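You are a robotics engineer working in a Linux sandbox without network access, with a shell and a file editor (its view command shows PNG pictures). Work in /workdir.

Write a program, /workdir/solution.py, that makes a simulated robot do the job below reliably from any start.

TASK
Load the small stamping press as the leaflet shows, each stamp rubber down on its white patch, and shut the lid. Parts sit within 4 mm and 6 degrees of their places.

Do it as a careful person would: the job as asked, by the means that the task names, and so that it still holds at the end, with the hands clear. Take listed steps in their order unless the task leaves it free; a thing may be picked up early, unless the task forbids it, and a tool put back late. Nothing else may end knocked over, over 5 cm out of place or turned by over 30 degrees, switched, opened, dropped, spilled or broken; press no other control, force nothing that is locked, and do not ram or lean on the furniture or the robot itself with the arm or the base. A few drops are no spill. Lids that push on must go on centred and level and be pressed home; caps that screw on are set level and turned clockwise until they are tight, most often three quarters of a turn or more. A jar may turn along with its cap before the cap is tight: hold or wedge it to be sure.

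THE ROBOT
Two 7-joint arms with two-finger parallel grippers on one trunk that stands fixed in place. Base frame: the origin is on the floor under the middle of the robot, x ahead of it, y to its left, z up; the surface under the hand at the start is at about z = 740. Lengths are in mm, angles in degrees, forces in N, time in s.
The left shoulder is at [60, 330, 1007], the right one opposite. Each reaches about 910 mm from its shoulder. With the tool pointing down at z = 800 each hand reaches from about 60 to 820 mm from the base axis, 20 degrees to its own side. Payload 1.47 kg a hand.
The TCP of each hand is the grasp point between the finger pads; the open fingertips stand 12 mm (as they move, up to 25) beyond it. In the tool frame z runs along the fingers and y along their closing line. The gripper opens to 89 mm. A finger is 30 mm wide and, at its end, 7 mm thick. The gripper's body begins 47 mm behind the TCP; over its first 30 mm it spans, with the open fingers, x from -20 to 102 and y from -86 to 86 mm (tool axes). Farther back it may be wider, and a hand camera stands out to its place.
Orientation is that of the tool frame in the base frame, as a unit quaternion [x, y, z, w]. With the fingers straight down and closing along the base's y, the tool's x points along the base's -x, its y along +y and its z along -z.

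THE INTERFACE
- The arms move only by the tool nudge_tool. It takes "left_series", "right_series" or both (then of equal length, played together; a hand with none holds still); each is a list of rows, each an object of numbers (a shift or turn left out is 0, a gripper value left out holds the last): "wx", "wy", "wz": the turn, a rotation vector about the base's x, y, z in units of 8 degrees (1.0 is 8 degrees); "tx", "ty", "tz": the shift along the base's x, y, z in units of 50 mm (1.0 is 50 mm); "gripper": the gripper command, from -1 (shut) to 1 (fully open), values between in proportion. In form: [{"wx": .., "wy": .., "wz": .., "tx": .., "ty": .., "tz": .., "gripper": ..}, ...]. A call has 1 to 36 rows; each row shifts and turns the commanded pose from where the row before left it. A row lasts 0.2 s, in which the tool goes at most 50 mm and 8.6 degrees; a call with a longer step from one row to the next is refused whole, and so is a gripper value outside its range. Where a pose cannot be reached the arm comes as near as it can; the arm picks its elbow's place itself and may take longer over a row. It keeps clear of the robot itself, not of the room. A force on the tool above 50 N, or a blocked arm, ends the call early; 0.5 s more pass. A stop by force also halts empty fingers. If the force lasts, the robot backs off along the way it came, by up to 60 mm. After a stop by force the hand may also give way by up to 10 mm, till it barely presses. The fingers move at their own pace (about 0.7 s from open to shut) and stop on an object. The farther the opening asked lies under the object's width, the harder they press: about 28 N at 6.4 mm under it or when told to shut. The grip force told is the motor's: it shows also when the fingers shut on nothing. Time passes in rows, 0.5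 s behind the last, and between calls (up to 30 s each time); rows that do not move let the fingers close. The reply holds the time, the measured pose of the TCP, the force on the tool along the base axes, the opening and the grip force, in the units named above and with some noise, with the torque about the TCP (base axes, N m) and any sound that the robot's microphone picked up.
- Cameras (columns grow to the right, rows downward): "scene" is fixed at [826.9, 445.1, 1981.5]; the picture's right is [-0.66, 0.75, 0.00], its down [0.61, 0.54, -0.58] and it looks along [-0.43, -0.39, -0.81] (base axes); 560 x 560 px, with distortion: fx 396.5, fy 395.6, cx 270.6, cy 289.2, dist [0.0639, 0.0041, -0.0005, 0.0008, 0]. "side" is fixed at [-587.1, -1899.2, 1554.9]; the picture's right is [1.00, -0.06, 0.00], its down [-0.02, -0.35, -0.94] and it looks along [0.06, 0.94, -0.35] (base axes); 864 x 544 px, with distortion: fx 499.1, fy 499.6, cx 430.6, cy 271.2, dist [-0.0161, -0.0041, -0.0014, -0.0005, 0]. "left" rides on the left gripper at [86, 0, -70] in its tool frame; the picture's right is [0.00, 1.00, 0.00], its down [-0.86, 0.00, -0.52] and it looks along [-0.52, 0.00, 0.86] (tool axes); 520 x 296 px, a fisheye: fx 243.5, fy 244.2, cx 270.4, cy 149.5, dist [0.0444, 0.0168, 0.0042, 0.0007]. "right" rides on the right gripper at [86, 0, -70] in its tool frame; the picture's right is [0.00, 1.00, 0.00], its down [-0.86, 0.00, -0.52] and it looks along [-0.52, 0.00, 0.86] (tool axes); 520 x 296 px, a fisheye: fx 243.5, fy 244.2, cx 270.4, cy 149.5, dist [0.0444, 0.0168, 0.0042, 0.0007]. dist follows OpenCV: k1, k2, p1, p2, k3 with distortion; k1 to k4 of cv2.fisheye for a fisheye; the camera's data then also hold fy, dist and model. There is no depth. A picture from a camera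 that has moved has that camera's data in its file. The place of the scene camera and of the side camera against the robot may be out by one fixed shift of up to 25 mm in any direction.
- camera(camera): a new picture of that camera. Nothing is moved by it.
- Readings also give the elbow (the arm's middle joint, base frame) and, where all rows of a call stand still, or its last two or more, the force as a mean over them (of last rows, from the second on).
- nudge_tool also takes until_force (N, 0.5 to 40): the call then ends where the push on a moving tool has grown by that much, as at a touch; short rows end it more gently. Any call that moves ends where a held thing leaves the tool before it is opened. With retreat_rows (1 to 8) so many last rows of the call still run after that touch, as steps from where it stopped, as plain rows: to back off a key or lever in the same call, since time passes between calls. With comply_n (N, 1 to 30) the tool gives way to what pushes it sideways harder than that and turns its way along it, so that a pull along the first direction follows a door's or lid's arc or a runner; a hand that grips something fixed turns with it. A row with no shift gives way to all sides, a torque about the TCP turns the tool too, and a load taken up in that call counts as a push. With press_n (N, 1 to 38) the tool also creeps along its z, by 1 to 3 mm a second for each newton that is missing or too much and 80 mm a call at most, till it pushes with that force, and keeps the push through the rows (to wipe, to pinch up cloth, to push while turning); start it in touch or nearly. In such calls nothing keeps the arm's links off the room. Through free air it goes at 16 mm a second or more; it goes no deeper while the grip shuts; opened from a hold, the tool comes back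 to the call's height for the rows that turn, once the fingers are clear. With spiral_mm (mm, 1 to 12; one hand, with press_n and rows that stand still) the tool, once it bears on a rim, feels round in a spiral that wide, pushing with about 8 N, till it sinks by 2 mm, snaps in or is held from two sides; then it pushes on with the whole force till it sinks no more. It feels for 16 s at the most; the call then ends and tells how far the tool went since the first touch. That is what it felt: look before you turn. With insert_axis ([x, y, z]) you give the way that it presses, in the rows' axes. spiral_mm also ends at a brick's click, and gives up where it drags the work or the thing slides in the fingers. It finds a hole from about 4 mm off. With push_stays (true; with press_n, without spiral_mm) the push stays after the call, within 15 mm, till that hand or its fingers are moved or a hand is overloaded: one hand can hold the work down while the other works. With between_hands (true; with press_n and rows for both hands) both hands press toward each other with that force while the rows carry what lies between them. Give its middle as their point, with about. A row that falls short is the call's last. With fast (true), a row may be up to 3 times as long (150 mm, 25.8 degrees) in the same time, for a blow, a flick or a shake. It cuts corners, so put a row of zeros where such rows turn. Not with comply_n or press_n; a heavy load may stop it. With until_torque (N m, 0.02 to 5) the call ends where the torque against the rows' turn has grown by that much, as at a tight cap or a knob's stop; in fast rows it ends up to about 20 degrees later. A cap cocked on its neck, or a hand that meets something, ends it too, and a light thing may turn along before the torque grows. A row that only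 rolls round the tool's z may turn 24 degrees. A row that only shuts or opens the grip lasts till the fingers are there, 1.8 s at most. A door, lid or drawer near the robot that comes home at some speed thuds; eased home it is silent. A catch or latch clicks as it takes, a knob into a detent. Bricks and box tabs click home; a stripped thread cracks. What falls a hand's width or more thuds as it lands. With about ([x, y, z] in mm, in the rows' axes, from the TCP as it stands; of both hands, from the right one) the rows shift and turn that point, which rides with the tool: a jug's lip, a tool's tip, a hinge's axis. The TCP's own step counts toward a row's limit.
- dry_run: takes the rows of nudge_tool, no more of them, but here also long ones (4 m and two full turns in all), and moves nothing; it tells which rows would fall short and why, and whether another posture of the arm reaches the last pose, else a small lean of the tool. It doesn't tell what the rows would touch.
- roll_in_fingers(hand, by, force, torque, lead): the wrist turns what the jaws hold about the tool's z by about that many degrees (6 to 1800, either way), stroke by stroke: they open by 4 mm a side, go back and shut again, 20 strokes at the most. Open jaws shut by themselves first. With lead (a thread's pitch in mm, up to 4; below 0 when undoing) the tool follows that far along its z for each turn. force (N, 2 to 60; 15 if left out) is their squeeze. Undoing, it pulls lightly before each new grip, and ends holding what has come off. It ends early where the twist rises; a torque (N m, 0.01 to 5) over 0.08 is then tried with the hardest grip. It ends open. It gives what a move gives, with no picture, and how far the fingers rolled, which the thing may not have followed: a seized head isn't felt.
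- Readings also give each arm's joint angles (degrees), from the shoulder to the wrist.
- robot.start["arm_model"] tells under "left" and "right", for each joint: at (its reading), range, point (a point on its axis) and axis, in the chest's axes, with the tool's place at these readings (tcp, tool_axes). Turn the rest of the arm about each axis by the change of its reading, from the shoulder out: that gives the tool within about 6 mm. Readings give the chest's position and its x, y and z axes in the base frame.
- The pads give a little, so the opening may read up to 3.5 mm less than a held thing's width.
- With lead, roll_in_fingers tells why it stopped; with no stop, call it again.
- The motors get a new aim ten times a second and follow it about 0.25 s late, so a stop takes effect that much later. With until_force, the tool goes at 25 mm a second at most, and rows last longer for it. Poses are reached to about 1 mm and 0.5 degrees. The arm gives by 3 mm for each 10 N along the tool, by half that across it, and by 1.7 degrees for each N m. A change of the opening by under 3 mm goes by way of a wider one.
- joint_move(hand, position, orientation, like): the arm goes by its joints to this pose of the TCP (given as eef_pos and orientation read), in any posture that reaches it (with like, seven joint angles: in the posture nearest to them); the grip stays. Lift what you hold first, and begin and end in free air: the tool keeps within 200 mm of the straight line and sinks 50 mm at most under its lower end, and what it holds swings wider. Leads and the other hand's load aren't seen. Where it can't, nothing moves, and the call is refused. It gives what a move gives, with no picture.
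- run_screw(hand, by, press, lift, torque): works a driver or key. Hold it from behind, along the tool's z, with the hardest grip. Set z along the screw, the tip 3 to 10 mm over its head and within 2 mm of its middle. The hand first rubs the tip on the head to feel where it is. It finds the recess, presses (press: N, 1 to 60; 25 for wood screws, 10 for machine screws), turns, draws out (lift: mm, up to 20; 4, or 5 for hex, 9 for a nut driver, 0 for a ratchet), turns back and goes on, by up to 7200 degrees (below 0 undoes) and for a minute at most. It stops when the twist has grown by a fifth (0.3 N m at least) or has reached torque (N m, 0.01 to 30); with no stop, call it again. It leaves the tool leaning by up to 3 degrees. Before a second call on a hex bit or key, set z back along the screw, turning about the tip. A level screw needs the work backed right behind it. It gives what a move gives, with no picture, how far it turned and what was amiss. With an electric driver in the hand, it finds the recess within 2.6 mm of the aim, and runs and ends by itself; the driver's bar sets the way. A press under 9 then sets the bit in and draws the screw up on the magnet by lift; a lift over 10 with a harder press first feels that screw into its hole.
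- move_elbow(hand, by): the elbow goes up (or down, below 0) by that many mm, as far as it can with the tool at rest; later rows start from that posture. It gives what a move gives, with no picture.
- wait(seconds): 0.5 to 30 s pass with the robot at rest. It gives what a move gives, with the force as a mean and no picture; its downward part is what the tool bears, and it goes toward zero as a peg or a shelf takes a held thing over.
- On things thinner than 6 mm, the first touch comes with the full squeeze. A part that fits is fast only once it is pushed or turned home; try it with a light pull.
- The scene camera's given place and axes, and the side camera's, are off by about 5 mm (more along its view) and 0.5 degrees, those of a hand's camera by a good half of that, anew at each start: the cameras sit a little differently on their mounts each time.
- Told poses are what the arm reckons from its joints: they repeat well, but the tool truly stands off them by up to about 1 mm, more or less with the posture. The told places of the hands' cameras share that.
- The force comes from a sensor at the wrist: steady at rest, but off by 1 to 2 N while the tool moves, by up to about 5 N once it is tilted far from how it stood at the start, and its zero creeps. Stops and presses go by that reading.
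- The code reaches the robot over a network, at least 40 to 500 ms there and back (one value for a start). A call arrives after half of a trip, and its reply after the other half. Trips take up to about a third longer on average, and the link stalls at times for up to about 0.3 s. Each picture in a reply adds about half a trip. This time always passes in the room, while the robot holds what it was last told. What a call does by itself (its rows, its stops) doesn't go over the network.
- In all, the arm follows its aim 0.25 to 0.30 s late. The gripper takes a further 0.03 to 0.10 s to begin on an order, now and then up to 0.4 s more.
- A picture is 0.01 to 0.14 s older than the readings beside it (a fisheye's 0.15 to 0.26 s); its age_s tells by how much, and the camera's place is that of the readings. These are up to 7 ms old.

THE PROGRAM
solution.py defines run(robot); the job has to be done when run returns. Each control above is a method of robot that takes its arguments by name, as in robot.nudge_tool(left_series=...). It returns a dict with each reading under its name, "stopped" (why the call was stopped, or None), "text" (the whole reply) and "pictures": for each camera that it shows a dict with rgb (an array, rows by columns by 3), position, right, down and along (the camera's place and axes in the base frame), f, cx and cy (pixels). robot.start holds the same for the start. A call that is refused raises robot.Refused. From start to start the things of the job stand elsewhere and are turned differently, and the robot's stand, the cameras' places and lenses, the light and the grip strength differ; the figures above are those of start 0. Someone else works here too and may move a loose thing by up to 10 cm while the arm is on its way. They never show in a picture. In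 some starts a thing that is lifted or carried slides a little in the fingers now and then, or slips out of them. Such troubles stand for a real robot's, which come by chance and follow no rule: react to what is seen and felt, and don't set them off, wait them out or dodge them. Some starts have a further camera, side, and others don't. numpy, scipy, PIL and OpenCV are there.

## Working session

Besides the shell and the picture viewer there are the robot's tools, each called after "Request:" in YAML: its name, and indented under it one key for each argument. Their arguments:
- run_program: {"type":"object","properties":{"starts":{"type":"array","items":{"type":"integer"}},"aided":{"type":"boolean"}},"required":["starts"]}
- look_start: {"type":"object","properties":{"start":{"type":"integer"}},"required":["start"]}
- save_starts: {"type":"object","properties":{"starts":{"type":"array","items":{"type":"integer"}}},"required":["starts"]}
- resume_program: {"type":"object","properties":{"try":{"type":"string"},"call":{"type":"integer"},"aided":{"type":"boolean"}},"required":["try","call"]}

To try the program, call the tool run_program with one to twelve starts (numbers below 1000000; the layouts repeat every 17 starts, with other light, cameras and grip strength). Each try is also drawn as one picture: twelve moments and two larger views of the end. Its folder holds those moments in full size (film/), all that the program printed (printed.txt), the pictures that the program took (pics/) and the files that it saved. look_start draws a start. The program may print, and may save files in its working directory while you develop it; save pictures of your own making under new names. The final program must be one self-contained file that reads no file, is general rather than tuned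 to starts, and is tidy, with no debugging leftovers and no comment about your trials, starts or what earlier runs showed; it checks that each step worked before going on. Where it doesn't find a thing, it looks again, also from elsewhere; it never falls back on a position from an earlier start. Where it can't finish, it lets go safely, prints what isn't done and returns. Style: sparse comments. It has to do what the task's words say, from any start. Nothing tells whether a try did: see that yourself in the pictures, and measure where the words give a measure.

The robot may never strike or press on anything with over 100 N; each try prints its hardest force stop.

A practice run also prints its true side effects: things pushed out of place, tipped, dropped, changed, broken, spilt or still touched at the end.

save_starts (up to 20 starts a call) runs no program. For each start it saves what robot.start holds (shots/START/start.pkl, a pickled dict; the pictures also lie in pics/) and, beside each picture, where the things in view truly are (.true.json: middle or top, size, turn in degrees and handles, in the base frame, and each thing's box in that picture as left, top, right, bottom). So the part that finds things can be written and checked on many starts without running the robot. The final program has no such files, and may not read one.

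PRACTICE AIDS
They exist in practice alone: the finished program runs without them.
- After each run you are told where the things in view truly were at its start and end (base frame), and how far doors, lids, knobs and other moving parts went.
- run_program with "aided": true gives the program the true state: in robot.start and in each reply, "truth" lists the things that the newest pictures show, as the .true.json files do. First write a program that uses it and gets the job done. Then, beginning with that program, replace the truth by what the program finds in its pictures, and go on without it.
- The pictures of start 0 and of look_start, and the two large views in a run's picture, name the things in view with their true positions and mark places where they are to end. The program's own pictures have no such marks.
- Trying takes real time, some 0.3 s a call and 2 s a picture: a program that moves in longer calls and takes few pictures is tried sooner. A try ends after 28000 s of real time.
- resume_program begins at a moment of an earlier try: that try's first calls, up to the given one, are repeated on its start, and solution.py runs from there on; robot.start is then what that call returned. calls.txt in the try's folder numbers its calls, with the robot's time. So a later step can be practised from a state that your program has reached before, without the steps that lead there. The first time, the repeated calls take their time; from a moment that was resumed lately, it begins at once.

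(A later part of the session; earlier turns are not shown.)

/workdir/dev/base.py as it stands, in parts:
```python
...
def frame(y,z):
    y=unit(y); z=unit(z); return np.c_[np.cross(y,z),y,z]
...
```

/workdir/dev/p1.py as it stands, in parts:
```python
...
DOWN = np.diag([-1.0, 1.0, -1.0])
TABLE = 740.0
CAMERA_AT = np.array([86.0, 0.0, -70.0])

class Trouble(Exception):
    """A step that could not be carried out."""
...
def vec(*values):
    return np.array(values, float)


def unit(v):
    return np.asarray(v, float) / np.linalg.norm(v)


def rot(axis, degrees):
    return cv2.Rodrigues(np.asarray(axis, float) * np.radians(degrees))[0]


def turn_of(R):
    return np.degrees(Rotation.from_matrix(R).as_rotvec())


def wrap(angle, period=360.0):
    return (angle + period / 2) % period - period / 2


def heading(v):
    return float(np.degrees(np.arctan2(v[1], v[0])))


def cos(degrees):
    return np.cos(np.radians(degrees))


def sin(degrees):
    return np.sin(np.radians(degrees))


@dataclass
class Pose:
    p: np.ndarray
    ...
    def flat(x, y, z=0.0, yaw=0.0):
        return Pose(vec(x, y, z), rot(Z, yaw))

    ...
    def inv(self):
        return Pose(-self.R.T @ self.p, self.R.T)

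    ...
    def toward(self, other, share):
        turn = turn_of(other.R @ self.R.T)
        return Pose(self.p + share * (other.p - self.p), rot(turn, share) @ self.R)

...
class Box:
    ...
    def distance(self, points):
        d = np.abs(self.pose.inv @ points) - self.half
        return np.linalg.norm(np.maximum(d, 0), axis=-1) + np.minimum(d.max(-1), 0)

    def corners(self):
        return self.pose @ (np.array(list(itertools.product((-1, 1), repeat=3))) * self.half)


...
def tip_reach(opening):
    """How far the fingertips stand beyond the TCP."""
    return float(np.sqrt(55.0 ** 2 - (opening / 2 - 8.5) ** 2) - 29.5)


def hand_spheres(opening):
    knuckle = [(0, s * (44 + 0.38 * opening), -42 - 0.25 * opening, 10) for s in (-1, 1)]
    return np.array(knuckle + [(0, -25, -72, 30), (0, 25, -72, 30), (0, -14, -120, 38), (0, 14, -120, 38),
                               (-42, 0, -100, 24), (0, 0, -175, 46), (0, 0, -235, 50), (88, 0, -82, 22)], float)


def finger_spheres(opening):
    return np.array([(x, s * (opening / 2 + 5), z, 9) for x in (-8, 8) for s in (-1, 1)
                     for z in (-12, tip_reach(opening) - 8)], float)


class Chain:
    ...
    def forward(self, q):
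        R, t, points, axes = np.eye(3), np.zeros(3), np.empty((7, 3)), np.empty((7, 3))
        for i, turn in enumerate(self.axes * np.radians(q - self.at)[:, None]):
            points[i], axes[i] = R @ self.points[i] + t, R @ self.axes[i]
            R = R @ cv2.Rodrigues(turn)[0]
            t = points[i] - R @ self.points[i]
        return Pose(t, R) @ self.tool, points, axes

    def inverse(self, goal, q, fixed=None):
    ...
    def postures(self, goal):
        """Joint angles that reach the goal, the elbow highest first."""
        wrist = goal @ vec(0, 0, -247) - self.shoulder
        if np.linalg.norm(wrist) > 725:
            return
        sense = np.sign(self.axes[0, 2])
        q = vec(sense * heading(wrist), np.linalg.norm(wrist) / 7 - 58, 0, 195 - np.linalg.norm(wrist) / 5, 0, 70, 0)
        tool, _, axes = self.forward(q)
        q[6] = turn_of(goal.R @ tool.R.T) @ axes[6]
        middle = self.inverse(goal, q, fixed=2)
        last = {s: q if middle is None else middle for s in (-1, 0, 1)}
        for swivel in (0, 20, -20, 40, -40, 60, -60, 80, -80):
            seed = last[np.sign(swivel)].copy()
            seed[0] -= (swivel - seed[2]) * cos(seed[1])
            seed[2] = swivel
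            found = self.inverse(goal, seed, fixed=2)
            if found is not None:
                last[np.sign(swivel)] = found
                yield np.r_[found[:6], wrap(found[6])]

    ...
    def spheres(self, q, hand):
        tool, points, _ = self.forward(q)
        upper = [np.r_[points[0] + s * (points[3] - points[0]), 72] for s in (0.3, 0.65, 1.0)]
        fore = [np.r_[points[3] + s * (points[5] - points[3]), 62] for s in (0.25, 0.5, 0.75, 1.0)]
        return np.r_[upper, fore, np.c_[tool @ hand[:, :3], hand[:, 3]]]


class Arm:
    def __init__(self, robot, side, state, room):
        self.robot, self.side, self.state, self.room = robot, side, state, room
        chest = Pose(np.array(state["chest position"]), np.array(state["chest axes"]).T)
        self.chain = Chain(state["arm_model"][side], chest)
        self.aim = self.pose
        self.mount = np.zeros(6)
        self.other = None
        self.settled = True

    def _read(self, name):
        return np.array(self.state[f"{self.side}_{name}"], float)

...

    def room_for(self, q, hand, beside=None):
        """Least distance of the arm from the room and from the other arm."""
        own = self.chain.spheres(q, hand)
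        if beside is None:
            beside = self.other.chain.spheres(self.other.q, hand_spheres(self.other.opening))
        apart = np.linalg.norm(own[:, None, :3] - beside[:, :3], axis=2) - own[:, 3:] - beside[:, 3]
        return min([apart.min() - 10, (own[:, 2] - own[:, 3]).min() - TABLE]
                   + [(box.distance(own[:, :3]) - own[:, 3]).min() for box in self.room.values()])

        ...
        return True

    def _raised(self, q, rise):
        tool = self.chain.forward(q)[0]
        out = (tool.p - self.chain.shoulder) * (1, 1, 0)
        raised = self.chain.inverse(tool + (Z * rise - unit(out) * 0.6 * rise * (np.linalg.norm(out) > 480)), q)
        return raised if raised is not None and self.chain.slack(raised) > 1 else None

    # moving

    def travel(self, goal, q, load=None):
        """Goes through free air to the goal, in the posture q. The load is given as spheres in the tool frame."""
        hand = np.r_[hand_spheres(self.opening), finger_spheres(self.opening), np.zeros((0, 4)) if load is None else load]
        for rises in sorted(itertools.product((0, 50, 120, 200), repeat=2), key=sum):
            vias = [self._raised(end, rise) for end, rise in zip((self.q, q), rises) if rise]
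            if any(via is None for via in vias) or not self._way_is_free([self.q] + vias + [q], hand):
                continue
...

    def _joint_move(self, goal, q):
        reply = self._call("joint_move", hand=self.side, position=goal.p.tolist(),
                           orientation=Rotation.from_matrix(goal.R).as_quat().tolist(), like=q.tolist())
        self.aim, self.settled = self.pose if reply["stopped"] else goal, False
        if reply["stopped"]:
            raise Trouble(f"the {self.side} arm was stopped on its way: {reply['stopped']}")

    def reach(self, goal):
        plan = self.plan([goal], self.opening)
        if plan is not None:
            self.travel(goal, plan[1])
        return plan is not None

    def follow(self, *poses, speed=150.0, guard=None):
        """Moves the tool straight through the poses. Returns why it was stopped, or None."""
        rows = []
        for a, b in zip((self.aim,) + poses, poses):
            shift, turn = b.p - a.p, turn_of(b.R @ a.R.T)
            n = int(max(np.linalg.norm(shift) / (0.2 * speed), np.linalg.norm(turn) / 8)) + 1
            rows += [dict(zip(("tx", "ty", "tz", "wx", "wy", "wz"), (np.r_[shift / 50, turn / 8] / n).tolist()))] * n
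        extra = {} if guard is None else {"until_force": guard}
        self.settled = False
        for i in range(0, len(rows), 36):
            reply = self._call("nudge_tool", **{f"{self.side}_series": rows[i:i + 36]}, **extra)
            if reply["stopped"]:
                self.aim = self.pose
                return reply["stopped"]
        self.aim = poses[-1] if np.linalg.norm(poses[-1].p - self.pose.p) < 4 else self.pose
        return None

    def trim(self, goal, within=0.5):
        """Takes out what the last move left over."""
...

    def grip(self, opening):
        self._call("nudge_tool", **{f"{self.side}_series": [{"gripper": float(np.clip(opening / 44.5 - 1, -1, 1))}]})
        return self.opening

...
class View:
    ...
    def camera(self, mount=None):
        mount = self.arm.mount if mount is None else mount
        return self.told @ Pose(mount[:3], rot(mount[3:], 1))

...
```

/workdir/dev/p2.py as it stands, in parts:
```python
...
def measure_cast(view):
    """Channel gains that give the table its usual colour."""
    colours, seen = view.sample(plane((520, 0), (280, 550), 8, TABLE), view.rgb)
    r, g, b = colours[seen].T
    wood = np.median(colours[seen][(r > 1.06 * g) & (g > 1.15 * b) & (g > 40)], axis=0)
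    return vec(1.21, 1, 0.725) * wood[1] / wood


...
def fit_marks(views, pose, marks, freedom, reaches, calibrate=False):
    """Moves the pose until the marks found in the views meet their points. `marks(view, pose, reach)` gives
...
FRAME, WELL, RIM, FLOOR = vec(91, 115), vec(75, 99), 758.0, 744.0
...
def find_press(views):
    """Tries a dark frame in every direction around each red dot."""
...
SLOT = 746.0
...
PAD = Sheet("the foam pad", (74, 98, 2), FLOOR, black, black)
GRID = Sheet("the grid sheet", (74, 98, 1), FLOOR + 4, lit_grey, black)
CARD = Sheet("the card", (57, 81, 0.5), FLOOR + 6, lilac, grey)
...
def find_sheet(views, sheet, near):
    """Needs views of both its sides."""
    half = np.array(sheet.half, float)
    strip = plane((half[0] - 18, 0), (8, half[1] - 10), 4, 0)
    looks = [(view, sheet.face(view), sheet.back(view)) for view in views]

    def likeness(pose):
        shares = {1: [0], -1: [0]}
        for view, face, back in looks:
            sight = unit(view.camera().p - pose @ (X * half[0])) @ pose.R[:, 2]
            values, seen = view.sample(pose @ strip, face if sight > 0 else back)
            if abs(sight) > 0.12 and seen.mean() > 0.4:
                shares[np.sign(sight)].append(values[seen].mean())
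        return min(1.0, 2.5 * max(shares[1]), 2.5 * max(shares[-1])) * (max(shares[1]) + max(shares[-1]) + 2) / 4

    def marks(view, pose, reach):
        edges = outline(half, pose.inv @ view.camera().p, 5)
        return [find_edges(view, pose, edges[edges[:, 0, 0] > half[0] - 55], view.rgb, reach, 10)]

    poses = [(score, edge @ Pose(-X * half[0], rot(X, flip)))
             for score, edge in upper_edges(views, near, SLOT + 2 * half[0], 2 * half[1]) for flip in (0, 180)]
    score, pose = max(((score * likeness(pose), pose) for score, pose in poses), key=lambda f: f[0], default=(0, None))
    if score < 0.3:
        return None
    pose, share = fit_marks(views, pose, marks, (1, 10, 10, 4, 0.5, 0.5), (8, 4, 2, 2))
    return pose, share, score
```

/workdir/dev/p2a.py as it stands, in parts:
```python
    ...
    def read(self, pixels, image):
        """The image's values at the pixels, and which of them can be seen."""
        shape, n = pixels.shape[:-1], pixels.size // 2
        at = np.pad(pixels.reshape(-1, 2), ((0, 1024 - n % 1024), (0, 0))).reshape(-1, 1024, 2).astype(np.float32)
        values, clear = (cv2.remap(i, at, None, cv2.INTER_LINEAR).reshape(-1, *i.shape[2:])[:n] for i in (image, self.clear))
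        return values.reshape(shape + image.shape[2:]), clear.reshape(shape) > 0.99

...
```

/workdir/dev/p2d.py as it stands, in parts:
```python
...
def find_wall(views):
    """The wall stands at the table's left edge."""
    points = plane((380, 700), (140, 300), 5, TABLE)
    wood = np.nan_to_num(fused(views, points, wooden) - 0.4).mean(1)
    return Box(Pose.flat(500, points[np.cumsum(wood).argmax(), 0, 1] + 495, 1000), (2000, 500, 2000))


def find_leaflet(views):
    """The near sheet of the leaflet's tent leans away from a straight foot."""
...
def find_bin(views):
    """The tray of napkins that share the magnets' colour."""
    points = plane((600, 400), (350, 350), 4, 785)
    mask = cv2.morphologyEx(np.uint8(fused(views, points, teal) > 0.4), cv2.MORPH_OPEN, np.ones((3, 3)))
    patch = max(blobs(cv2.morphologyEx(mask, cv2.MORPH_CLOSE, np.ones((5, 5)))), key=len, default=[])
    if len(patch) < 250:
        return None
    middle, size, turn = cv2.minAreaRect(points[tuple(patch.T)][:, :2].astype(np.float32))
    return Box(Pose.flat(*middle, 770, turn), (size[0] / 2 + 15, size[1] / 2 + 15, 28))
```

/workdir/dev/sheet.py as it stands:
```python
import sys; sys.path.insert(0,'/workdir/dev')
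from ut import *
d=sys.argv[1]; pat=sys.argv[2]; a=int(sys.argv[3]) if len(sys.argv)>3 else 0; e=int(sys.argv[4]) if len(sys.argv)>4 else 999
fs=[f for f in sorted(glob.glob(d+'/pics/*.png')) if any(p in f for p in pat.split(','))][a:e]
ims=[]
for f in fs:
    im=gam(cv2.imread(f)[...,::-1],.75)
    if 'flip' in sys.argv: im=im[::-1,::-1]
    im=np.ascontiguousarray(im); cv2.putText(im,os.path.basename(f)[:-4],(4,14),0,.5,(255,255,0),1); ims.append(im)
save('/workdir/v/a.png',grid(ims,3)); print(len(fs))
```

View /workdir/v/a.png

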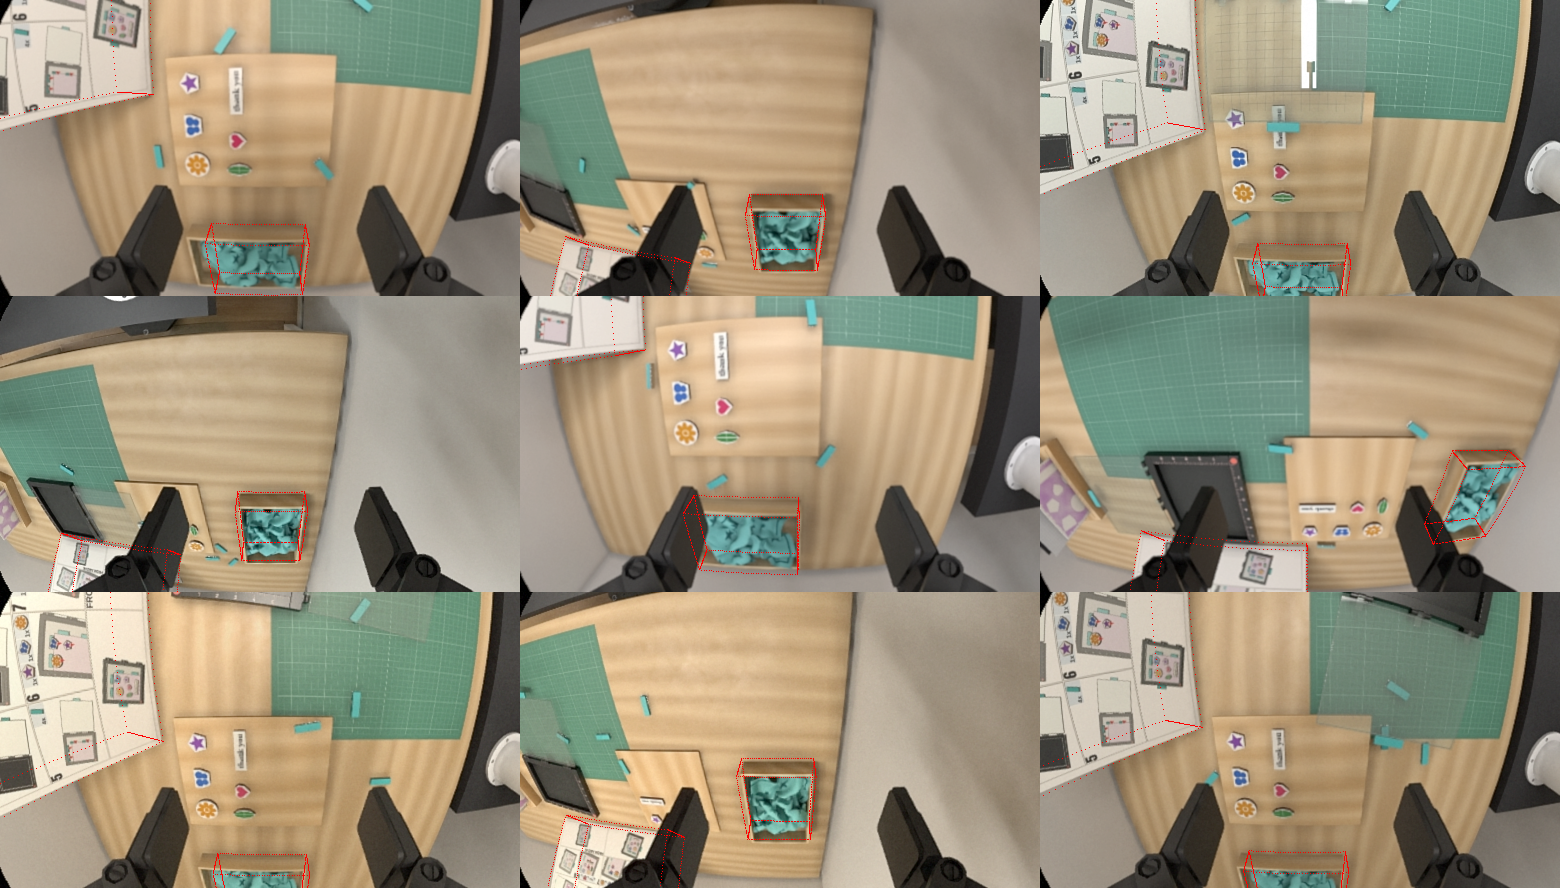

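```bash
cd /workdir; python3 - <<'EOF'
s=open('dev/p2d.py').read()
s=s.replace("(size[0] / 2 + 15, size[1] / 2 + 15, 28))","(*(np.array(size) / 2 * 1.25 + 4), 28))")
open('dev/p2d.py','w').write(s)
s=open('dev/p2.py').read()
s=s.replace("    return pose, share, score\n","    return pose if share > 0.55 else None\n")
s=s.replace("@dataclass\nclass Sheet","@dataclass(frozen=True)\nclass Sheet")
open('dev/p2.py','w').write(s)

s=open('dev/p1.py').read()
s=s.replace('''        self.mount = np.zeros(6)
        self.other = None
        self.settled = True
''','''        self.mount, self.gain = np.zeros(6), np.ones(3)
        self.other = None
        self.settled, self.parked, self.busy = True, False, False
        self.rest = Pose(vec(260, 390 if side == "left" else -390, 1080), rot(Z, 180) @ DOWN)
        self.rest_q = next(self.chain.postures(self.rest))
''')
a=s.index("    def room_for"); b=s.index("    def _raised")
s=s[:a]+'''    def body(self, q=None):
        return self.chain.spheres(self.q if q is None else q, hand_spheres(self.opening))

    def room_for(self, q, hand, beside):
        """Least distance of the arm from the room and from the spheres beside it."""
        own = self.chain.spheres(q, hand)
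        apart = np.linalg.norm(own[:, None, :3] - beside[:, :3], axis=2) - own[:, 3:] - beside[:, 3]
        return min([apart.min() - 10, (own[:, 2] - own[:, 3]).min() - TABLE]
                   + [(box.distance(own[:, :3]) - own[:, 3]).min() for box in self.room.values() if box])

    def plan(self, poses, opening, beside=None):
        """The best first posture for following the poses, as (cost, joint angles), or None."""
        if max(np.linalg.norm(pose @ WRIST - self.chain.shoulder) for pose in poses) > 725:
            return None
        if beside is None:
            beside = self.other.body(None if self.other.busy else self.other.rest_q)
        path = [poses[0]]
        for a, b in zip(poses, poses[1:]):
            n = int(max(np.linalg.norm(b.p - a.p) / 80, np.linalg.norm(turn_of(b.R @ a.R.T)) / 40)) + 1
            path += [a.toward(b, (i + 1) / n) for i in range(n)]
        hand, best = hand_spheres(opening), None
        for pose in path:
            if min(box.distance(pose @ hand[:, :3]).__sub__(hand[:, 3]).min() for box in self.room.values() if box) < 5:
                return None
        for first in self.chain.postures(poses[0]):
            q, slack, room = first, 90.0, 90.0
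            for pose in path:
                q = self.chain.inverse(pose, q)
                if q is None:
                    break
                slack, room = min(slack, self.chain.slack(q)), min(room, self.room_for(q, hand, beside))
                if slack < 4 or room < 5:
                    break
            else:
                cost = abs(first[2]) / 40 + max(0, 22 - slack) / 5 + max(0, 25 - room) / 10
                if best is None or cost < best[0]:
                    best = cost, first
            if best is not None and best[0] <= abs(first[2]) / 40 + 0.5:
                break
        return best

    def _way_is_free(self, way, hand):
        beside, ends = self.other.body(), (way[0], way[-1])
        least = min([15] + [self.room_for(q, hand, beside) - 2 for q in ends])
        for a, b in zip(way, way[1:]):
            floor = min([TABLE + 45] + [(s[:, 2] - s[:, 3]).min() - 2 for s in (self.chain.spheres(q, hand) for q in (a, b))])
            for share in np.linspace(0, 1, int(np.abs(b - a).max() / 6) + 3)[1:]:
                q = a + share * (b - a)
                s = self.chain.spheres(q, hand)
                if (s[:, 2] - s[:, 3]).min() < floor or self.room_for(q, hand, beside) < least:
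                    return False
        return True

'''+s[b:]
s=s.replace("box.distance(pose @ hand[:, :3]).__sub__(hand[:, 3]).min()","(box.distance(pose @ hand[:, :3]) - hand[:, 3]).min()")
s=s.replace("goal @ vec(0, 0, -247) - self.shoulder","goal @ WRIST - self.shoulder").replace("CAMERA_AT = np.array([86.0, 0.0, -70.0])","CAMERA_AT, WRIST = np.array([86.0, 0.0, -70.0]), np.array([0.0, 0.0, -247.0])")
a=s.index("    # moving"); b=s.index("    def _joint_move")
s=s[:a]+'''    def _ways(self, q):
        """Lists of postures to pass through on the way to q, the simplest first."""
        for rises in sorted(itertools.product((0, 50, 120, 200), repeat=2), key=sum):
            vias = [self._raised(end, rise) for end, rise in zip((self.q, q), rises) if rise]
            if all(via is not None for via in vias):
                yield vias
        lifts = [via for via in (self._raised(end, 50) for end in (self.q, q)) if via is not None]
        noise = np.random.default_rng(0)
        for i in range(120):
            via = self.q + noise.uniform(0.2, 0.8) * (q - self.q) + noise.normal(0, 10 + i / 4, 7)
            if self.chain.slack(via) > 8:
                yield [via]
                yield lifts[:1] + [via] + lifts[1:]

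    # moving

    def travel(self, goal, q, load=()):
        """Goes through free air to the goal, in the posture q. The load is given as spheres in the tool frame."""
        if goal is not self.rest and not self.other.busy:
            self.other.park()
        hand = np.vstack([hand_spheres(self.opening), finger_spheres(self.opening), *load])
        for vias in self._ways(q):
            if self._way_is_free([self.q] + vias + [q], hand):
                try:
                    for via in vias:
                        self._joint_move(self.chain.forward(via)[0], via)
                    self._joint_move(goal, q)
                    return
                except self.robot.Refused:
                    continue
        raise Trouble(f"the {self.side} arm finds no free way")

    def park(self):
        if not self.parked:
            self.travel(self.rest, self.rest_q)
            self.parked = True

'''+s[b:]
s=s.replace('''        self.aim, self.settled = self.pose if reply["stopped"] else goal, False
''','''        self.aim, self.settled, self.parked = self.pose if reply["stopped"] else goal, False, False
''')
a=s.index("    def reach(self"); b=s.index("    def follow")
s=s[:a]+'''    def reach(self, *choices):
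        """Goes to the first of the poses that can be reached."""
        for goal in choices:
            plan = self.plan([goal], self.opening)
            if plan is not None:
                self.travel(goal, plan[1])
                return True
        return False

'''+s[b:]
s=s.replace("        self.settled = False\n        for i in","        self.settled = self.parked = False\n        for i in")
s=s.replace('''    def grip(self, opening):''','''    def touch(self, shift, speed=6.0, force=2.0):
        """Feels its way along the shift. Returns how far it got before a touch, or None."""
        start = self.aim
        return (self.pose.p - start.p) @ unit(shift) if self.follow(start + shift, speed=speed, guard=force) else None

    def grip(self, opening):''')
open('dev/p1.py','w').write(s)
EOF
cat > dev/p3.py <<'EOF'


# ---------------------------------------------------------------- the job

HINGE, LID_TOP = vec(96, 0, 759), 766.0


def camera_pose(eye, yaw, pitch):
    """The tool pose whose camera stands at the eye and looks down, toward yaw; pitch turns it further down."""
    R = rot(Z, yaw) @ rot(Y, pitch) @ DOWN
    return Pose(np.asarray(eye, float) - R @ CAMERA_AT, R)


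def outward(arm, point, lean):
    """A turn that leans a hand over the point back toward its shoulder."""
    return rot(rot(Z, heading(point - arm.chain.shoulder)) @ Y, -lean)


class Job:
    def __init__(self, robot):
        self.state, self.room = dict(robot.start), {}
        self.arms = self.left, self.right = [Arm(robot, side, self.state, self.room) for side in ("left", "right")]
        self.left.other, self.right.other = self.right, self.left
        self.press, self.card = None, None
        self.standing, self.overview = {}, []

    # looking around

    def survey(self):
        views = [arm.look() for arm in self.arms]
        for view in views:
            view.arm.gain = measure_cast(view)
        self.room.update(wall=find_wall(views), leaflet=find_leaflet(views))
        self.room["holder"] = Box(Pose.flat(500, -400, 820), (400, 300, 80))
        try:
            self.left.park()
        except Trouble:
            self.right.park()
        for x, y, yaw in ((600, -170, -90), (600, -370, -90), (600, -600, 90), (580, 150, 90), (560, 400, -90)):
            arm = self.left if y > 0 else self.right
            if arm.reach(*(camera_pose((x - back, y, 1110 - y / 20), yaw, 12) for back in (0, 40, 80))):
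                views.append(arm.look())
        self.overview = views
        self.room.update(leaflet=find_leaflet(views), bin=find_bin(views))
        if self.room["leaflet"] is None:
            raise Trouble("the leaflet is not to be seen")
        self.set_press(find_press(views))
        self.calibrate(self.left)
        self.calibrate(self.right)
        del self.room["holder"]
        self.spot_sheets([view for view in views[2:] if view.arm is self.right], (PAD, GRID, CARD))

    def set_press(self, pose):
        if pose is None:
            raise Trouble("the press is not to be seen")
        self.press = Pose.flat(*pose.p[:2], 0, pose.yaw)
        self.room["press"] = Box(self.press @ Pose.flat(100, 0, 745), (195, 116, 20))

    def over_press(self, arm, turn, height):
        away = heading(self.press.p - arm.chain.shoulder)
        return [camera_pose(self.press.p + Z * (RIM + height) - rot(Z, away + turn) @ X * 0.3 * height
                            - rot(Z, away) @ X * back, away + turn, 10) for back in (0, 40, 80, 120, 160)]

    def calibrate(self, arm):
        """Finds how the hand's camera sits from pictures of the press taken all round."""
        for _ in range(3):
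            views = [arm.look() for turn, height in ((55, 200), (140, 270), (220, 200), (305, 270))
                     if arm.reach(*self.over_press(arm, turn, height))]
            pose, arm.mount = find_press(views), np.zeros(6)
            if pose is not None and len(views) > 2:
                pose, share = fit_marks(views, Pose.flat(*pose.p[:2], 0, pose.yaw), press_marks,
                                        (20, 20, 0, 0, 0, 5), (12, 8, 4, 2, 2), calibrate=True)
                self.set_press(pose)
                if share > 0.8:
                    return
        raise Trouble(f"the {arm.side} camera gets no steady view of the press")

    def track_press(self, view):
        """Updates the press's pose from one picture; tells whether it could."""
        for fresh in (False, True):
            pose = find_press([view]) if fresh else self.press
            if pose is not None:
                pose, share = fit_marks([view], Pose.flat(*pose.p[:2], 0, pose.yaw), press_marks,
                                        (10, 10, 0, 0, 0, 4), (10, 6, 3, 2) if fresh else (6, 3, 2))
                if share > 0.7:
                    self.set_press(pose)
                    return True
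        return False

    def see_press(self, arm):
        for turn, height in ((180, 220), (100, 220), (260, 300), (140, 360)):
            if arm.reach(*self.over_press(arm, turn, height)):
                view = arm.look()
                if self.track_press(view):
                    return view
        raise Trouble("the press is not to be seen")

    # the sheets

    def spot_sheets(self, views, sheets):
        for sheet in sheets:
            pose = find_sheet(views, sheet, views[1].camera().p)
            if pose is not None:
                self.standing[sheet] = pose
                self.room[sheet] = Box(pose, np.add(sheet.half, 2))

    def see_sheet(self, sheet):
        """Looks at the sheet's upper edge from the front, from above and from behind."""
        arm = self.right
        for attempt in range(4):
            guess = self.standing.get(sheet) or next(iter(self.standing.values()), None)
            if guess is None:
                guess = Pose(vec(600, -250 - 90 * attempt, 820), np.c_[Z, X, Y])
            front = guess.R[:, 2] * np.sign(guess.R[1, 2])
            top, height = guess @ (X * sheet.half[0]), 190 + 25 * attempt
            views = [arm.look() for ahead, pitch in ((0.55, 2), (0.0, 20), (-0.45, 38))
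                     if arm.reach(*(camera_pose(top + (front * ahead + Z) * height - X * back, heading(-front), pitch)
                                    for back in (0, 40, 80)))]
            self.standing.pop(sheet, None)
            if len(views) == 3:
                self.spot_sheets(views, [sheet])
            if sheet in self.standing:
                if np.linalg.norm(self.standing[sheet].p - guess.p) < 25:
                    return self.standing[sheet]
                self.spot_sheets(views, list(self.standing))
        raise Trouble(f"{sheet.name} is not to be seen in its holder")

    def leaning(self, sheet, turn, angle, offset, roll=0.0):
        """The sheet with its lowest corner that far from a corner of the well, raised by the angle about its foot."""
        corner = Pose(np.r_[-WELL, sheet.rest] + offset, rot(X, roll) @ rot(Y, -angle))
        return self.press @ Pose.flat(0, 0, 0, turn) @ corner @ Pose(vec(*sheet.half), np.eye(3))

    def ladder(self, sheet, turn, lean, grip, offset):
        """Tool poses that let the sheet's upper edge down on the lower one of the opened fingers."""
        first = self.leaning(sheet, turn, lean, offset)
        up, across = first.R[:, 0], first.R[:, 2]
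        above = (sheet.rest + 2 if sheet is CARD else RIM + 2 if turn else LID_TOP + 1) + 7 * cos(lean) + 8 * sin(lean)
        last = np.degrees(np.arcsin((above - sheet.rest) / (2 * sheet.half[0])))
        poses = []
        for share in np.linspace(0, 1, 6):
            edge = self.leaning(sheet, turn, lean - 10 + share * (last - lean + 10), offset) @ (sheet.half * vec(1, 0, -1))
            poses.append(Pose(edge + up * (tip_reach(50) - 24 + 16 * share) + across * 25, (first @ grip).R))
        away = poses[-1] + unit(up * (1, 1, 0)) * 16
        return poses + [away, away + Z * 40]

    def plan_sheet(self, sheet, pose):
        arm, options = self.right, []
        rise = max([box.corners()[:, 2].max() for key, box in self.room.items() if key in self.standing] + [790]) + 14 - SLOT
        for sense in (1, -1):
            grip = Pose(X * (sheet.half[0] + tip_reach(0) - 26), np.c_[sense * Y, -sense * Z, -X])
            take = [pose @ grip + Z * 45, pose @ grip, pose @ grip + Z * rise]
            taking = arm.plan(take, 24)
            for turn, lean in itertools.product((0,) if sheet is CARD else (0, 180), (50, 60, 70, 78)):
                lay = [self.leaning(sheet, turn, lean, vec(12, 5, 60), 4) @ grip, self.leaning(sheet, turn, lean, 0) @ grip]
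                laying = taking and arm.plan(lay + self.ladder(sheet, turn, lean, grip, 0), 50)
                if laying:
                    options.append((taking[0] + laying[0] + turn / 60 + (lean - 50) / 10, grip, take, taking[1], turn, lean, laying[1]))
        if not options:
            raise Trouble(f"{sheet.name} cannot be brought to the press")
        return min(options, key=lambda option: option[0])[1:]

    def lay_sheet(self, sheet):
        arm = self.right
        pose = self.see_sheet(sheet)
        del self.standing[sheet], self.room[sheet]
        grip, take, take_q, turn, lean, lay_q = self.plan_sheet(sheet, pose)
        arm.grip(24)
        arm.travel(take[0], take_q)
        arm.trim(take[0])
        if arm.follow(take[1], speed=25, guard=3):
            raise Trouble(f"the fingers met something at {sheet.name}")
        arm.trim(take[1])
        arm.grip(0)
        if arm.follow(take[1] + Z * 30, speed=25, guard=10) or arm.follow(take[2], speed=100):
            raise Trouble(f"{sheet.name} did not come out of its holder")
        load = [np.r_[grip.inv @ (vec(x, y, 0) * sheet.half), 10] for x in (-1, 0, 1) for y in (-1, -0.5, 0, 0.5, 1)]
        arm.travel(self.leaning(sheet, turn, lean, vec(12, 5, 60), 4) @ grip, lay_q, load)
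        TRACE("hover", self, arm, self.track_press(arm.look()))

        def tool(offset, roll=0.0):
            return self.leaning(sheet, turn, lean, offset, roll) @ grip

        well = self.press.R @ rot(Z, turn)
        offset = vec(12, 5, RIM - 7 - sheet.rest)
        arm.follow(tool(offset + Z * 20, 4), speed=60)
        arm.trim(tool(offset + Z * 20, 4))
        TRACE("enter", self, arm, arm.follow(tool(offset, 4), speed=8, guard=2))
        side = arm.touch(well @ -Y * 8, speed=3, force=1.5)
        TRACE("side", self, arm, side)
        offset[1] -= 8 if side is None else side - 0.7
        TRACE("unroll", self, arm, arm.follow(tool(offset), speed=8, guard=4))
        depth = arm.touch(-Z * (offset[2] + 6), speed=4)
        TRACE("floor", self, arm, depth and depth - offset[2])
        offset[2] -= depth - 1.5
        arm.follow(tool(offset), speed=10)
        run = arm.touch(well @ -X * 14, speed=3, force=1.5)
        TRACE("foot", self, arm, run)
        offset[0] -= 14 if run is None else run - 0.5
        offset[2] -= 1
        arm.follow(tool(offset), speed=10)
        arm.grip(50)
        TRACE("open", self, arm, offset)
        for step in self.ladder(sheet, turn, lean, grip, offset * (0, 1, 0)):
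            TRACE("ladder", self, arm, arm.follow(step, speed=25, guard=4))
EOF
cat > dev/x2.py <<'EOF'


import pickle
LOG=[]; WATCH=['']
_look=Arm.look
def look(self):
    v=_look(self)
    LOG.append(dict(tag=WATCH[0],side=self.side,pic=self.state['pictures'][self.side],tool=(v.tool.p,v.tool.R),opening=v.opening,truth=self.state.get('truth'),extra=(self.mount.copy(),self.gain.copy())))
    return v
Arm.look=look
np.set_printoptions(suppress=True,precision=1,linewidth=200)
def true(job,name): return [t for t in job.state.get('truth') or [] if name in t['name']]
def TRACE(tag,job,arm,*a):
    out=''
    pr=true(job,'stamping press')
    if pr:
        P=Pose.flat(*pr[0]['centre'][:2],0,pr[0]['yaw'])@Pose.flat(-3.5,0)
        out=f"press {pr[0]['centre'][:2]} {pr[0]['yaw']}"
        for t in true(job,WATCH[0]): out+=f" | {P.inv@vec(*t['centre'])} yaw {wrap(t['yaw']-P.yaw)} tilt {t['tilt']} z {t['foot_top_z']}"
    print(f"{job.state['t']:.0f} {tag}",*[round(x,1) if isinstance(x,float) else x[:60] if isinstance(x,str) else x for x in a],'F',arm._read('ft_force'),'o',arm.opening,out)
def dump(job,robot): pickle.dump(dict(log=LOG,truth=robot.start.get('truth') or []),open('log.pkl','wb'))
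EOF
cat > dev/e6.py <<'EOF'
def run(robot):
    job=Job(robot)
    try:
        job.survey(); print('press',job.press.p,job.press.yaw,job.left.mount,job.right.mount,list(job.standing.values())[0].p,len(job.standing),job.state['t'])
        for sheet,n in ((PAD,'foam'),(GRID,'grid'),(CARD,'card')):
            WATCH[0]=n
            job.lay_sheet(sheet)
            job.see_press(job.right); TRACE('laid',job,job.right)
    finally: dump(job,robot)
EOF
cat > mk.sh <<'EOF'
cd /workdir; cat dev/p1.py dev/p2a.py dev/p2.py dev/p2c.py dev/p2d.py dev/p3*.py "$@" > solution.py; python3 -m pyflakes solution.py 2>/dev/null | head; python3 -c "import ast;ast.parse(open('solution.py').read())"
EOF
sh mk.sh dev/x2.py dev/e6.py
```

```text
(no output)
```

Request:
run_program:
  starts: [17]
  aided: true

```text
start 17: the program ran to its end; ended at 276 s after 170 calls; force stops 0; side effects: none; picture: runs/012_start17/film.png
truly, at the start (base frame, mm): small stamping press middle [484.0, 15.0, 749.0], turned 122.0 degrees; daisy rubber stamp middle [695.0, 362.0, 752.0], turned 90.0 degrees; butterfly rubber stamp middle [695.0, 298.0, 752.0], turned 90.0 degrees; star rubber stamp middle [697.0, 234.0, 752.0], turned 90.0 degrees; leaf rubber stamp middle [628.0, 370.0, 752.0], turned 90.0 degrees; heart rubber stamp middle [628.0, 322.0, 752.0], turned 90.0 degrees; greeting rubber stamp middle [628.0, 248.0, 752.0], turned 90.0 degrees; teal magnet middle [599.0, 461.0, 744.0], turned -16.0 degrees; teal magnet middle [710.0, 146.0, 744.0], turned -157.0 degrees; teal magnet middle [531.0, 409.0, 751.0], turned 55.0 degrees; teal magnet middle [775.0, 287.0, 744.0], turned -21.0 degrees; lilac card panel middle [618.0, -277.0, 803.0], turned -98.0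 degrees; magnetic grid sheet middle [613.0, -316.0, 820.0], turned -98.0 degrees; thick foam pad middle [608.0, -356.0, 820.0], turned 82.0 degrees; small press lid middle [384.0, 176.0, 760.0], turned to 178.0 degrees (shut 0.0, open 178.0); sheet holder middle [613.0, -316.0, 756.0], turned -98.0 degrees
truly, at the end (base frame, mm): small stamping press middle [484.0, 15.0, 749.0], turned 122.0 degrees; daisy rubber stamp middle [695.0, 362.0, 752.0], turned 90.0 degrees; butterfly rubber stamp middle [695.0, 298.0, 752.0], turned 90.0 degrees; star rubber stamp middle [697.0, 234.0, 752.0], turned 90.0 degrees; leaf rubber stamp middle [628.0, 370.0, 752.0], turned 90.0 degrees; heart rubber stamp middle [628.0, 322.0, 752.0], turned 90.0 degrees; greeting rubber stamp middle [628.0, 248.0, 752.0], turned 90.0 degrees; teal magnet middle [599.0, 461.0, 744.0], turned -16.0 degrees; teal magnet middle [710.0, 146.0, 744.0], turned -157.0 degrees; teal magnet middle [531.0, 409.0, 751.0], turned 55.0 degrees; teal magnet middle [775.0, 287.0, 744.0], turned -21.0 degrees; lilac card panel middle [508.0, 5.0, 750.0], turned 122.0 degrees; magnetic grid sheet middle [486.0, 12.0, 749.0], turned 122.0 degrees; thick foam pad middle [486.0, 12.0, 746.0], turned 122.0 degrees; small press lid middle [384.0, 176.0, 760.0], turned to 178.0 degrees (shut 0.0, open 178.0); stamp board middle [610.0, 300.0, 744.0], turned -90.0 degrees
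truly, parts that move: small press lid turns from 0 (shut) to 178 (open) degrees: 178 at the start, 178 to 178 on the way, 178 at the end
, 15.0] 122.0 | [ -3.7  -0.2 770. ] yaw 0.0 tilt 17 z [748.0, 792.0]
200 ladder None F [ 0.3  0.3 -0.7] o 50.0 press [484.0, 15.0] 122.0 | [ -2.3   0.1 763. ] yaw 0.0 tilt 11 z [748.0, 778.0]
202 ladder None F [ 0.3  0.1 -0.2] o 50.0 press [484.0, 15.0] 122.0 | [ -0.1  -0.1 749. ] yaw 0.0 tilt 0 z [748.0, 749.0]
204 ladder None F [ 0.1  0.2 -0.1] o 50.0 press [484.0, 15.0] 122.0 | [ -0.1  -0.1 749. ] yaw 0.0 tilt 0 z [748.0, 749.0]
209 laid F [ 0.1  0.1 -0.1] o 50.0 press [484.0, 15.0] 122.0 | [ -0.1  -0.1 749. ] yaw 0.0 tilt 0 z [748.0, 749.0]
240 hover True F [ 0.2  0.3 -0.1] o 1.1 press [484.0, 15.0] 122.0 | [-24.9 -15.3 861. ] yaw -3.0 tilt 50 z [813.0, 909.0]
245 enter None F [ 0.1  0.2 -0.2] o 1.1 press [484.0, 15.0] 122.0 | [-24.1 -15.8 802. ] yaw -3.0 tilt 50 z [754.0, 851.0]
248 side 4.2 F [-0.3 -0.2 -0.6] o 1.1 press [484.0, 15.0] 122.0 | [-24.  -19.4 802. ] yaw -3.0 tilt 50 z [754.0, 850.0]
250 unroll None F [ 0.1  0.3 -0.2] o 1.1 press [484.0, 15.0] 122.0 | [-23.5 -14.9 797. ] yaw 2.0 tilt 50 z [751.0, 843.0]
252 floor 0.8 F [0.2 0.3 0.7] o 1.1 press [484.0, 15.0] 122.0 | [-23.5 -14.9 795. ] yaw 2.0 tilt 50 z [749.0, 840.0]
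258 foot None F [-0.3  1.1  0. ] o 1.1 press [484.0, 15.0] 122.0 | [-37.9 -15.4 796. ] yaw 2.0 tilt 50 z [750.0, 842.0]
260 open [-2.   1.5 -0.3] F [ 0.5  0.3 -0.3] o 50.0 press [484.0, 15.0] 122.0 | [-29.9 -15.7 785. ] yaw 0.0 tilt 38 z [749.0, 821.0]
261 ladder None F [ 0.2  0.3 -0.2] o 50.0 press [484.0, 15.0] 122.0 | [-31.3 -16.  787. ] yaw 0.0 tilt 40 z [749.0, 824.0]
262 ladder None F [ 0.5  0.3 -0.1] o 50.0 press [484.0, 15.0] 122.0 | [-26.8 -16.4 781. ] yaw 0.0 tilt 33 z [749.0, 813.0]
264 ladder None F [ 0.4  0.3 -0.3] o 50.0 press [484.0, 15.0] 122.0 | [-24.1 -15.8 775. ] yaw 0.0 tilt 26 z [749.0, 801.0]
265 ladder None F [ 0.2  0.5 -0.3] o 50.0 press [484.0, 15.0] 122.0 | [-21.8 -16.  769. ] yaw 0.0 tilt 20 z [749.0, 788.0]
266 ladder None F [ 0.3  0.2 -0.2] o 50.0 press [484.0, 15.0] 122.0 | [-19.6 -16.2 762. ] yaw 0.0 tilt 13 z [749.0, 775.0]
268 ladder None F [-0.3  0.5 -0.2] o 50.0 press [484.0, 15.0] 122.0 | [-18.2 -15.9 755. ] yaw 0.0 tilt 5 z [749.0, 761.0]
269 ladder None F [ 0.1  0.5 -0.2] o 50.0 press [484.0, 15.0] 122.0 | [-17.7 -15.1 750. ] yaw 0.0 tilt 0 z [749.0, 750.0]
272 ladder None F [ 0.2  0.3 -0.1] o 50.0 press [484.0, 15.0] 122.0 | [-17.7 -15.1 750. ] yaw 0.0 tilt 0 z [749.0, 750.0]
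276 laid F [0.2 0.1 0. ] o 50.0 press [484.0, 15.0] 122.0 | [-17.7 -15.1 750. ] yaw 0.0 tilt 0 z [749.0, 750.0]
```

```bash
cd /workdir; sed 's/press \[[^|]*|/|/' runs/012_start17/printed.txt | head -34 | cut -c1-170; python3 dev/sheet.py runs/012_start17 right 11 40
```

```text
press [486.1  11.6   0. ] 121.45558067182013 [-1.7 -0.8  0.   0.   0.4  0.1] [ 3.5 -1.6 -3.7 -0.   0.4 -0. ] [ 607.7 -356.6  821.5] 3 69.6
105 hover True F [ 0.3  0.1 -0.2] o 4.1 | [-15.7   1.4 868. ] yaw -5.0 tilt 50 z [803.0, 934.0]
110 enter None F [ 0.   0.  -0.3] o 4.1 | [-14.8   0.8 816. ] yaw -5.0 tilt 50 z [751.0, 881.0]
113 side 5.8 F [-0.3 -0.3 -0.4] o 4.1 | [-14.9  -5.  816. ] yaw -6.0 tilt 50 z [751.0, 881.0]
115 unroll None F [ 0.3  0.3 -0.1] o 4.1 | [-14.5  -0.5 810. ] yaw 0.0 tilt 50 z [751.0, 869.0]
118 floor 0.1 F [0.  0.2 0.5] o 4.1 | [-14.5  -0.5 802. ] yaw 0.0 tilt 50 z [744.0, 861.0]
124 foot 12.4 F [ 0.   0.5 -0.4] o 4.1 | [-26.7  -1.2 803. ] yaw 0.0 tilt 51 z [744.0, 862.0]
127 open [ 0.1 -0.1  0.4] F [-0.1  0.2 -0.3] o 50.0 | [-16.7  -0.3 795. ] yaw -1.0 tilt 42 z [744.0, 846.0]
128 ladder None F [-0.2  0.3 -0.1] o 50.0 | [-15.4  -0.  793. ] yaw 0.0 tilt 40 z [744.0, 843.0]
129 ladder None F [-0.1  0.4 -0.4] o 50.0 | [-10.9  -0.4 788. ] yaw 0.0 tilt 35 z [744.0, 832.0]
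130 ladder None F [0.  0.4 0.2] o 50.0 | [ -7.3  -0.3 782. ] yaw 0.0 tilt 30 z [744.0, 821.0]
131 ladder None F [ 0.8  0.2 -0.3] o 50.0 | [ -5.1  -0.5 776. ] yaw -1.0 tilt 24 z [744.0, 807.0]
132 ladder None F [0.  0.1 0.2] o 50.5 | [ -2.9  -0.7 769. ] yaw -1.0 tilt 18 z [744.0, 794.0]
134 ladder None F [ 0.1  0.1 -0.1] o 50.0 | [ -1.5  -0.4 762. ] yaw 0.0 tilt 13 z [744.0, 781.0]
135 ladder None F [0. 0. 0.] o 50.0 | [ -0.1  -0.1 746. ] yaw 0.0 tilt 0 z [744.0, 748.0]
138 ladder None F [-0.2  0.2  0.1] o 50.0 | [ -0.1  -0.1 746. ] yaw 0.0 tilt 0 z [744.0, 748.0]
142 laid F [-0.1  0.1  0.2] o 50.0 | [ -0.1  -0.1 746. ] yaw 0.0 tilt 0 z [744.0, 748.0]
173 hover True F [ 0.1  0.2 -1.4] o 1.6 | [-15.4  -0.  872. ] yaw -5.0 tilt 50 z [808.0, 936.0]
178 enter None F [ 0.   0.1 -1.7] o 1.6 | [-14.5  -0.5 816. ] yaw -5.0 tilt 50 z [752.0, 880.0]
181 side 5.1 F [-0.2 -0.3 -1.7] o 1.6 | [-14.1  -5.5 816. ] yaw -5.0 tilt 50 z [752.0, 880.0]
183 unroll None F [ 0.5  0.1 -1.5] o 1.6 | [-13.1  -0.2 809. ] yaw 0.0 tilt 51 z [751.0, 867.0]
185 floor 0.4 F [-0.2  0.4 -0.1] o 1.6 | [-13.1  -0.2 805. ] yaw 0.0 tilt 50 z [748.0, 863.0]
191 foot None F [-0.8  1.4 -1.4] o 1.6 | [-27.    0.2 806. ] yaw 0.0 tilt 51 z [748.0, 865.0]
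193 open [-2.   0.6  0.1] F [-0.3  0.5 -0.7] o 50.0 | [-19.   -0.1 797. ] yaw 0.0 tilt 41 z [748.0, 847.0]
194 ladder None F [-0.4  0.2 -0.2] o 50.0 | [-17.6   0.2 796. ] yaw 0.0 tilt 40 z [748.0, 844.0]
195 ladder None F [-0.1  0.7 -0.6] o 50.0 | [-13.1  -0.2 790. ] yaw 0.0 tilt 34 z [748.0, 832.0]
197 ladder None F [-0.1  0.4 -0.6] o 50.0 | [ -9.5  -0.1 783. ] yaw 0.0 tilt 28 z [748.0, 819.0]
198 ladder None F [ 0.   0.6 -0.6] o 50.0 | [ -5.9  -0.  777. ] yaw 0.0 tilt 23 z [748.0, 806.0]
199 ladder None F [ 0.   0.4 -0.7] o 50.0 | [ -3.7  -0.2 770. ] yaw 0.0 tilt 17 z [748.0, 792.0]
200 ladder None F [ 0.3  0.3 -0.7] o 50.0 | [ -2.3   0.1 763. ] yaw 0.0 tilt 11 z [748.0, 778.0]
202 ladder None F [ 0.3  0.1 -0.2] o 50.0 | [ -0.1  -0.1 749. ] yaw 0.0 tilt 0 z [748.0, 749.0]
204 ladder None F [ 0.1  0.2 -0.1] o 50.0 | [ -0.1  -0.1 749. ] yaw 0.0 tilt 0 z [748.0, 749.0]
209 laid F [ 0.1  0.1 -0.1] o 50.0 | [ -0.1  -0.1 749. ] yaw 0.0 tilt 0 z [748.0, 749.0]
240 hover True F [ 0.2  0.3 -0.1] o 1.1 | [-24.9 -15.3 861. ] yaw -3.0 tilt 50 z [813.0, 909.0]
13
```

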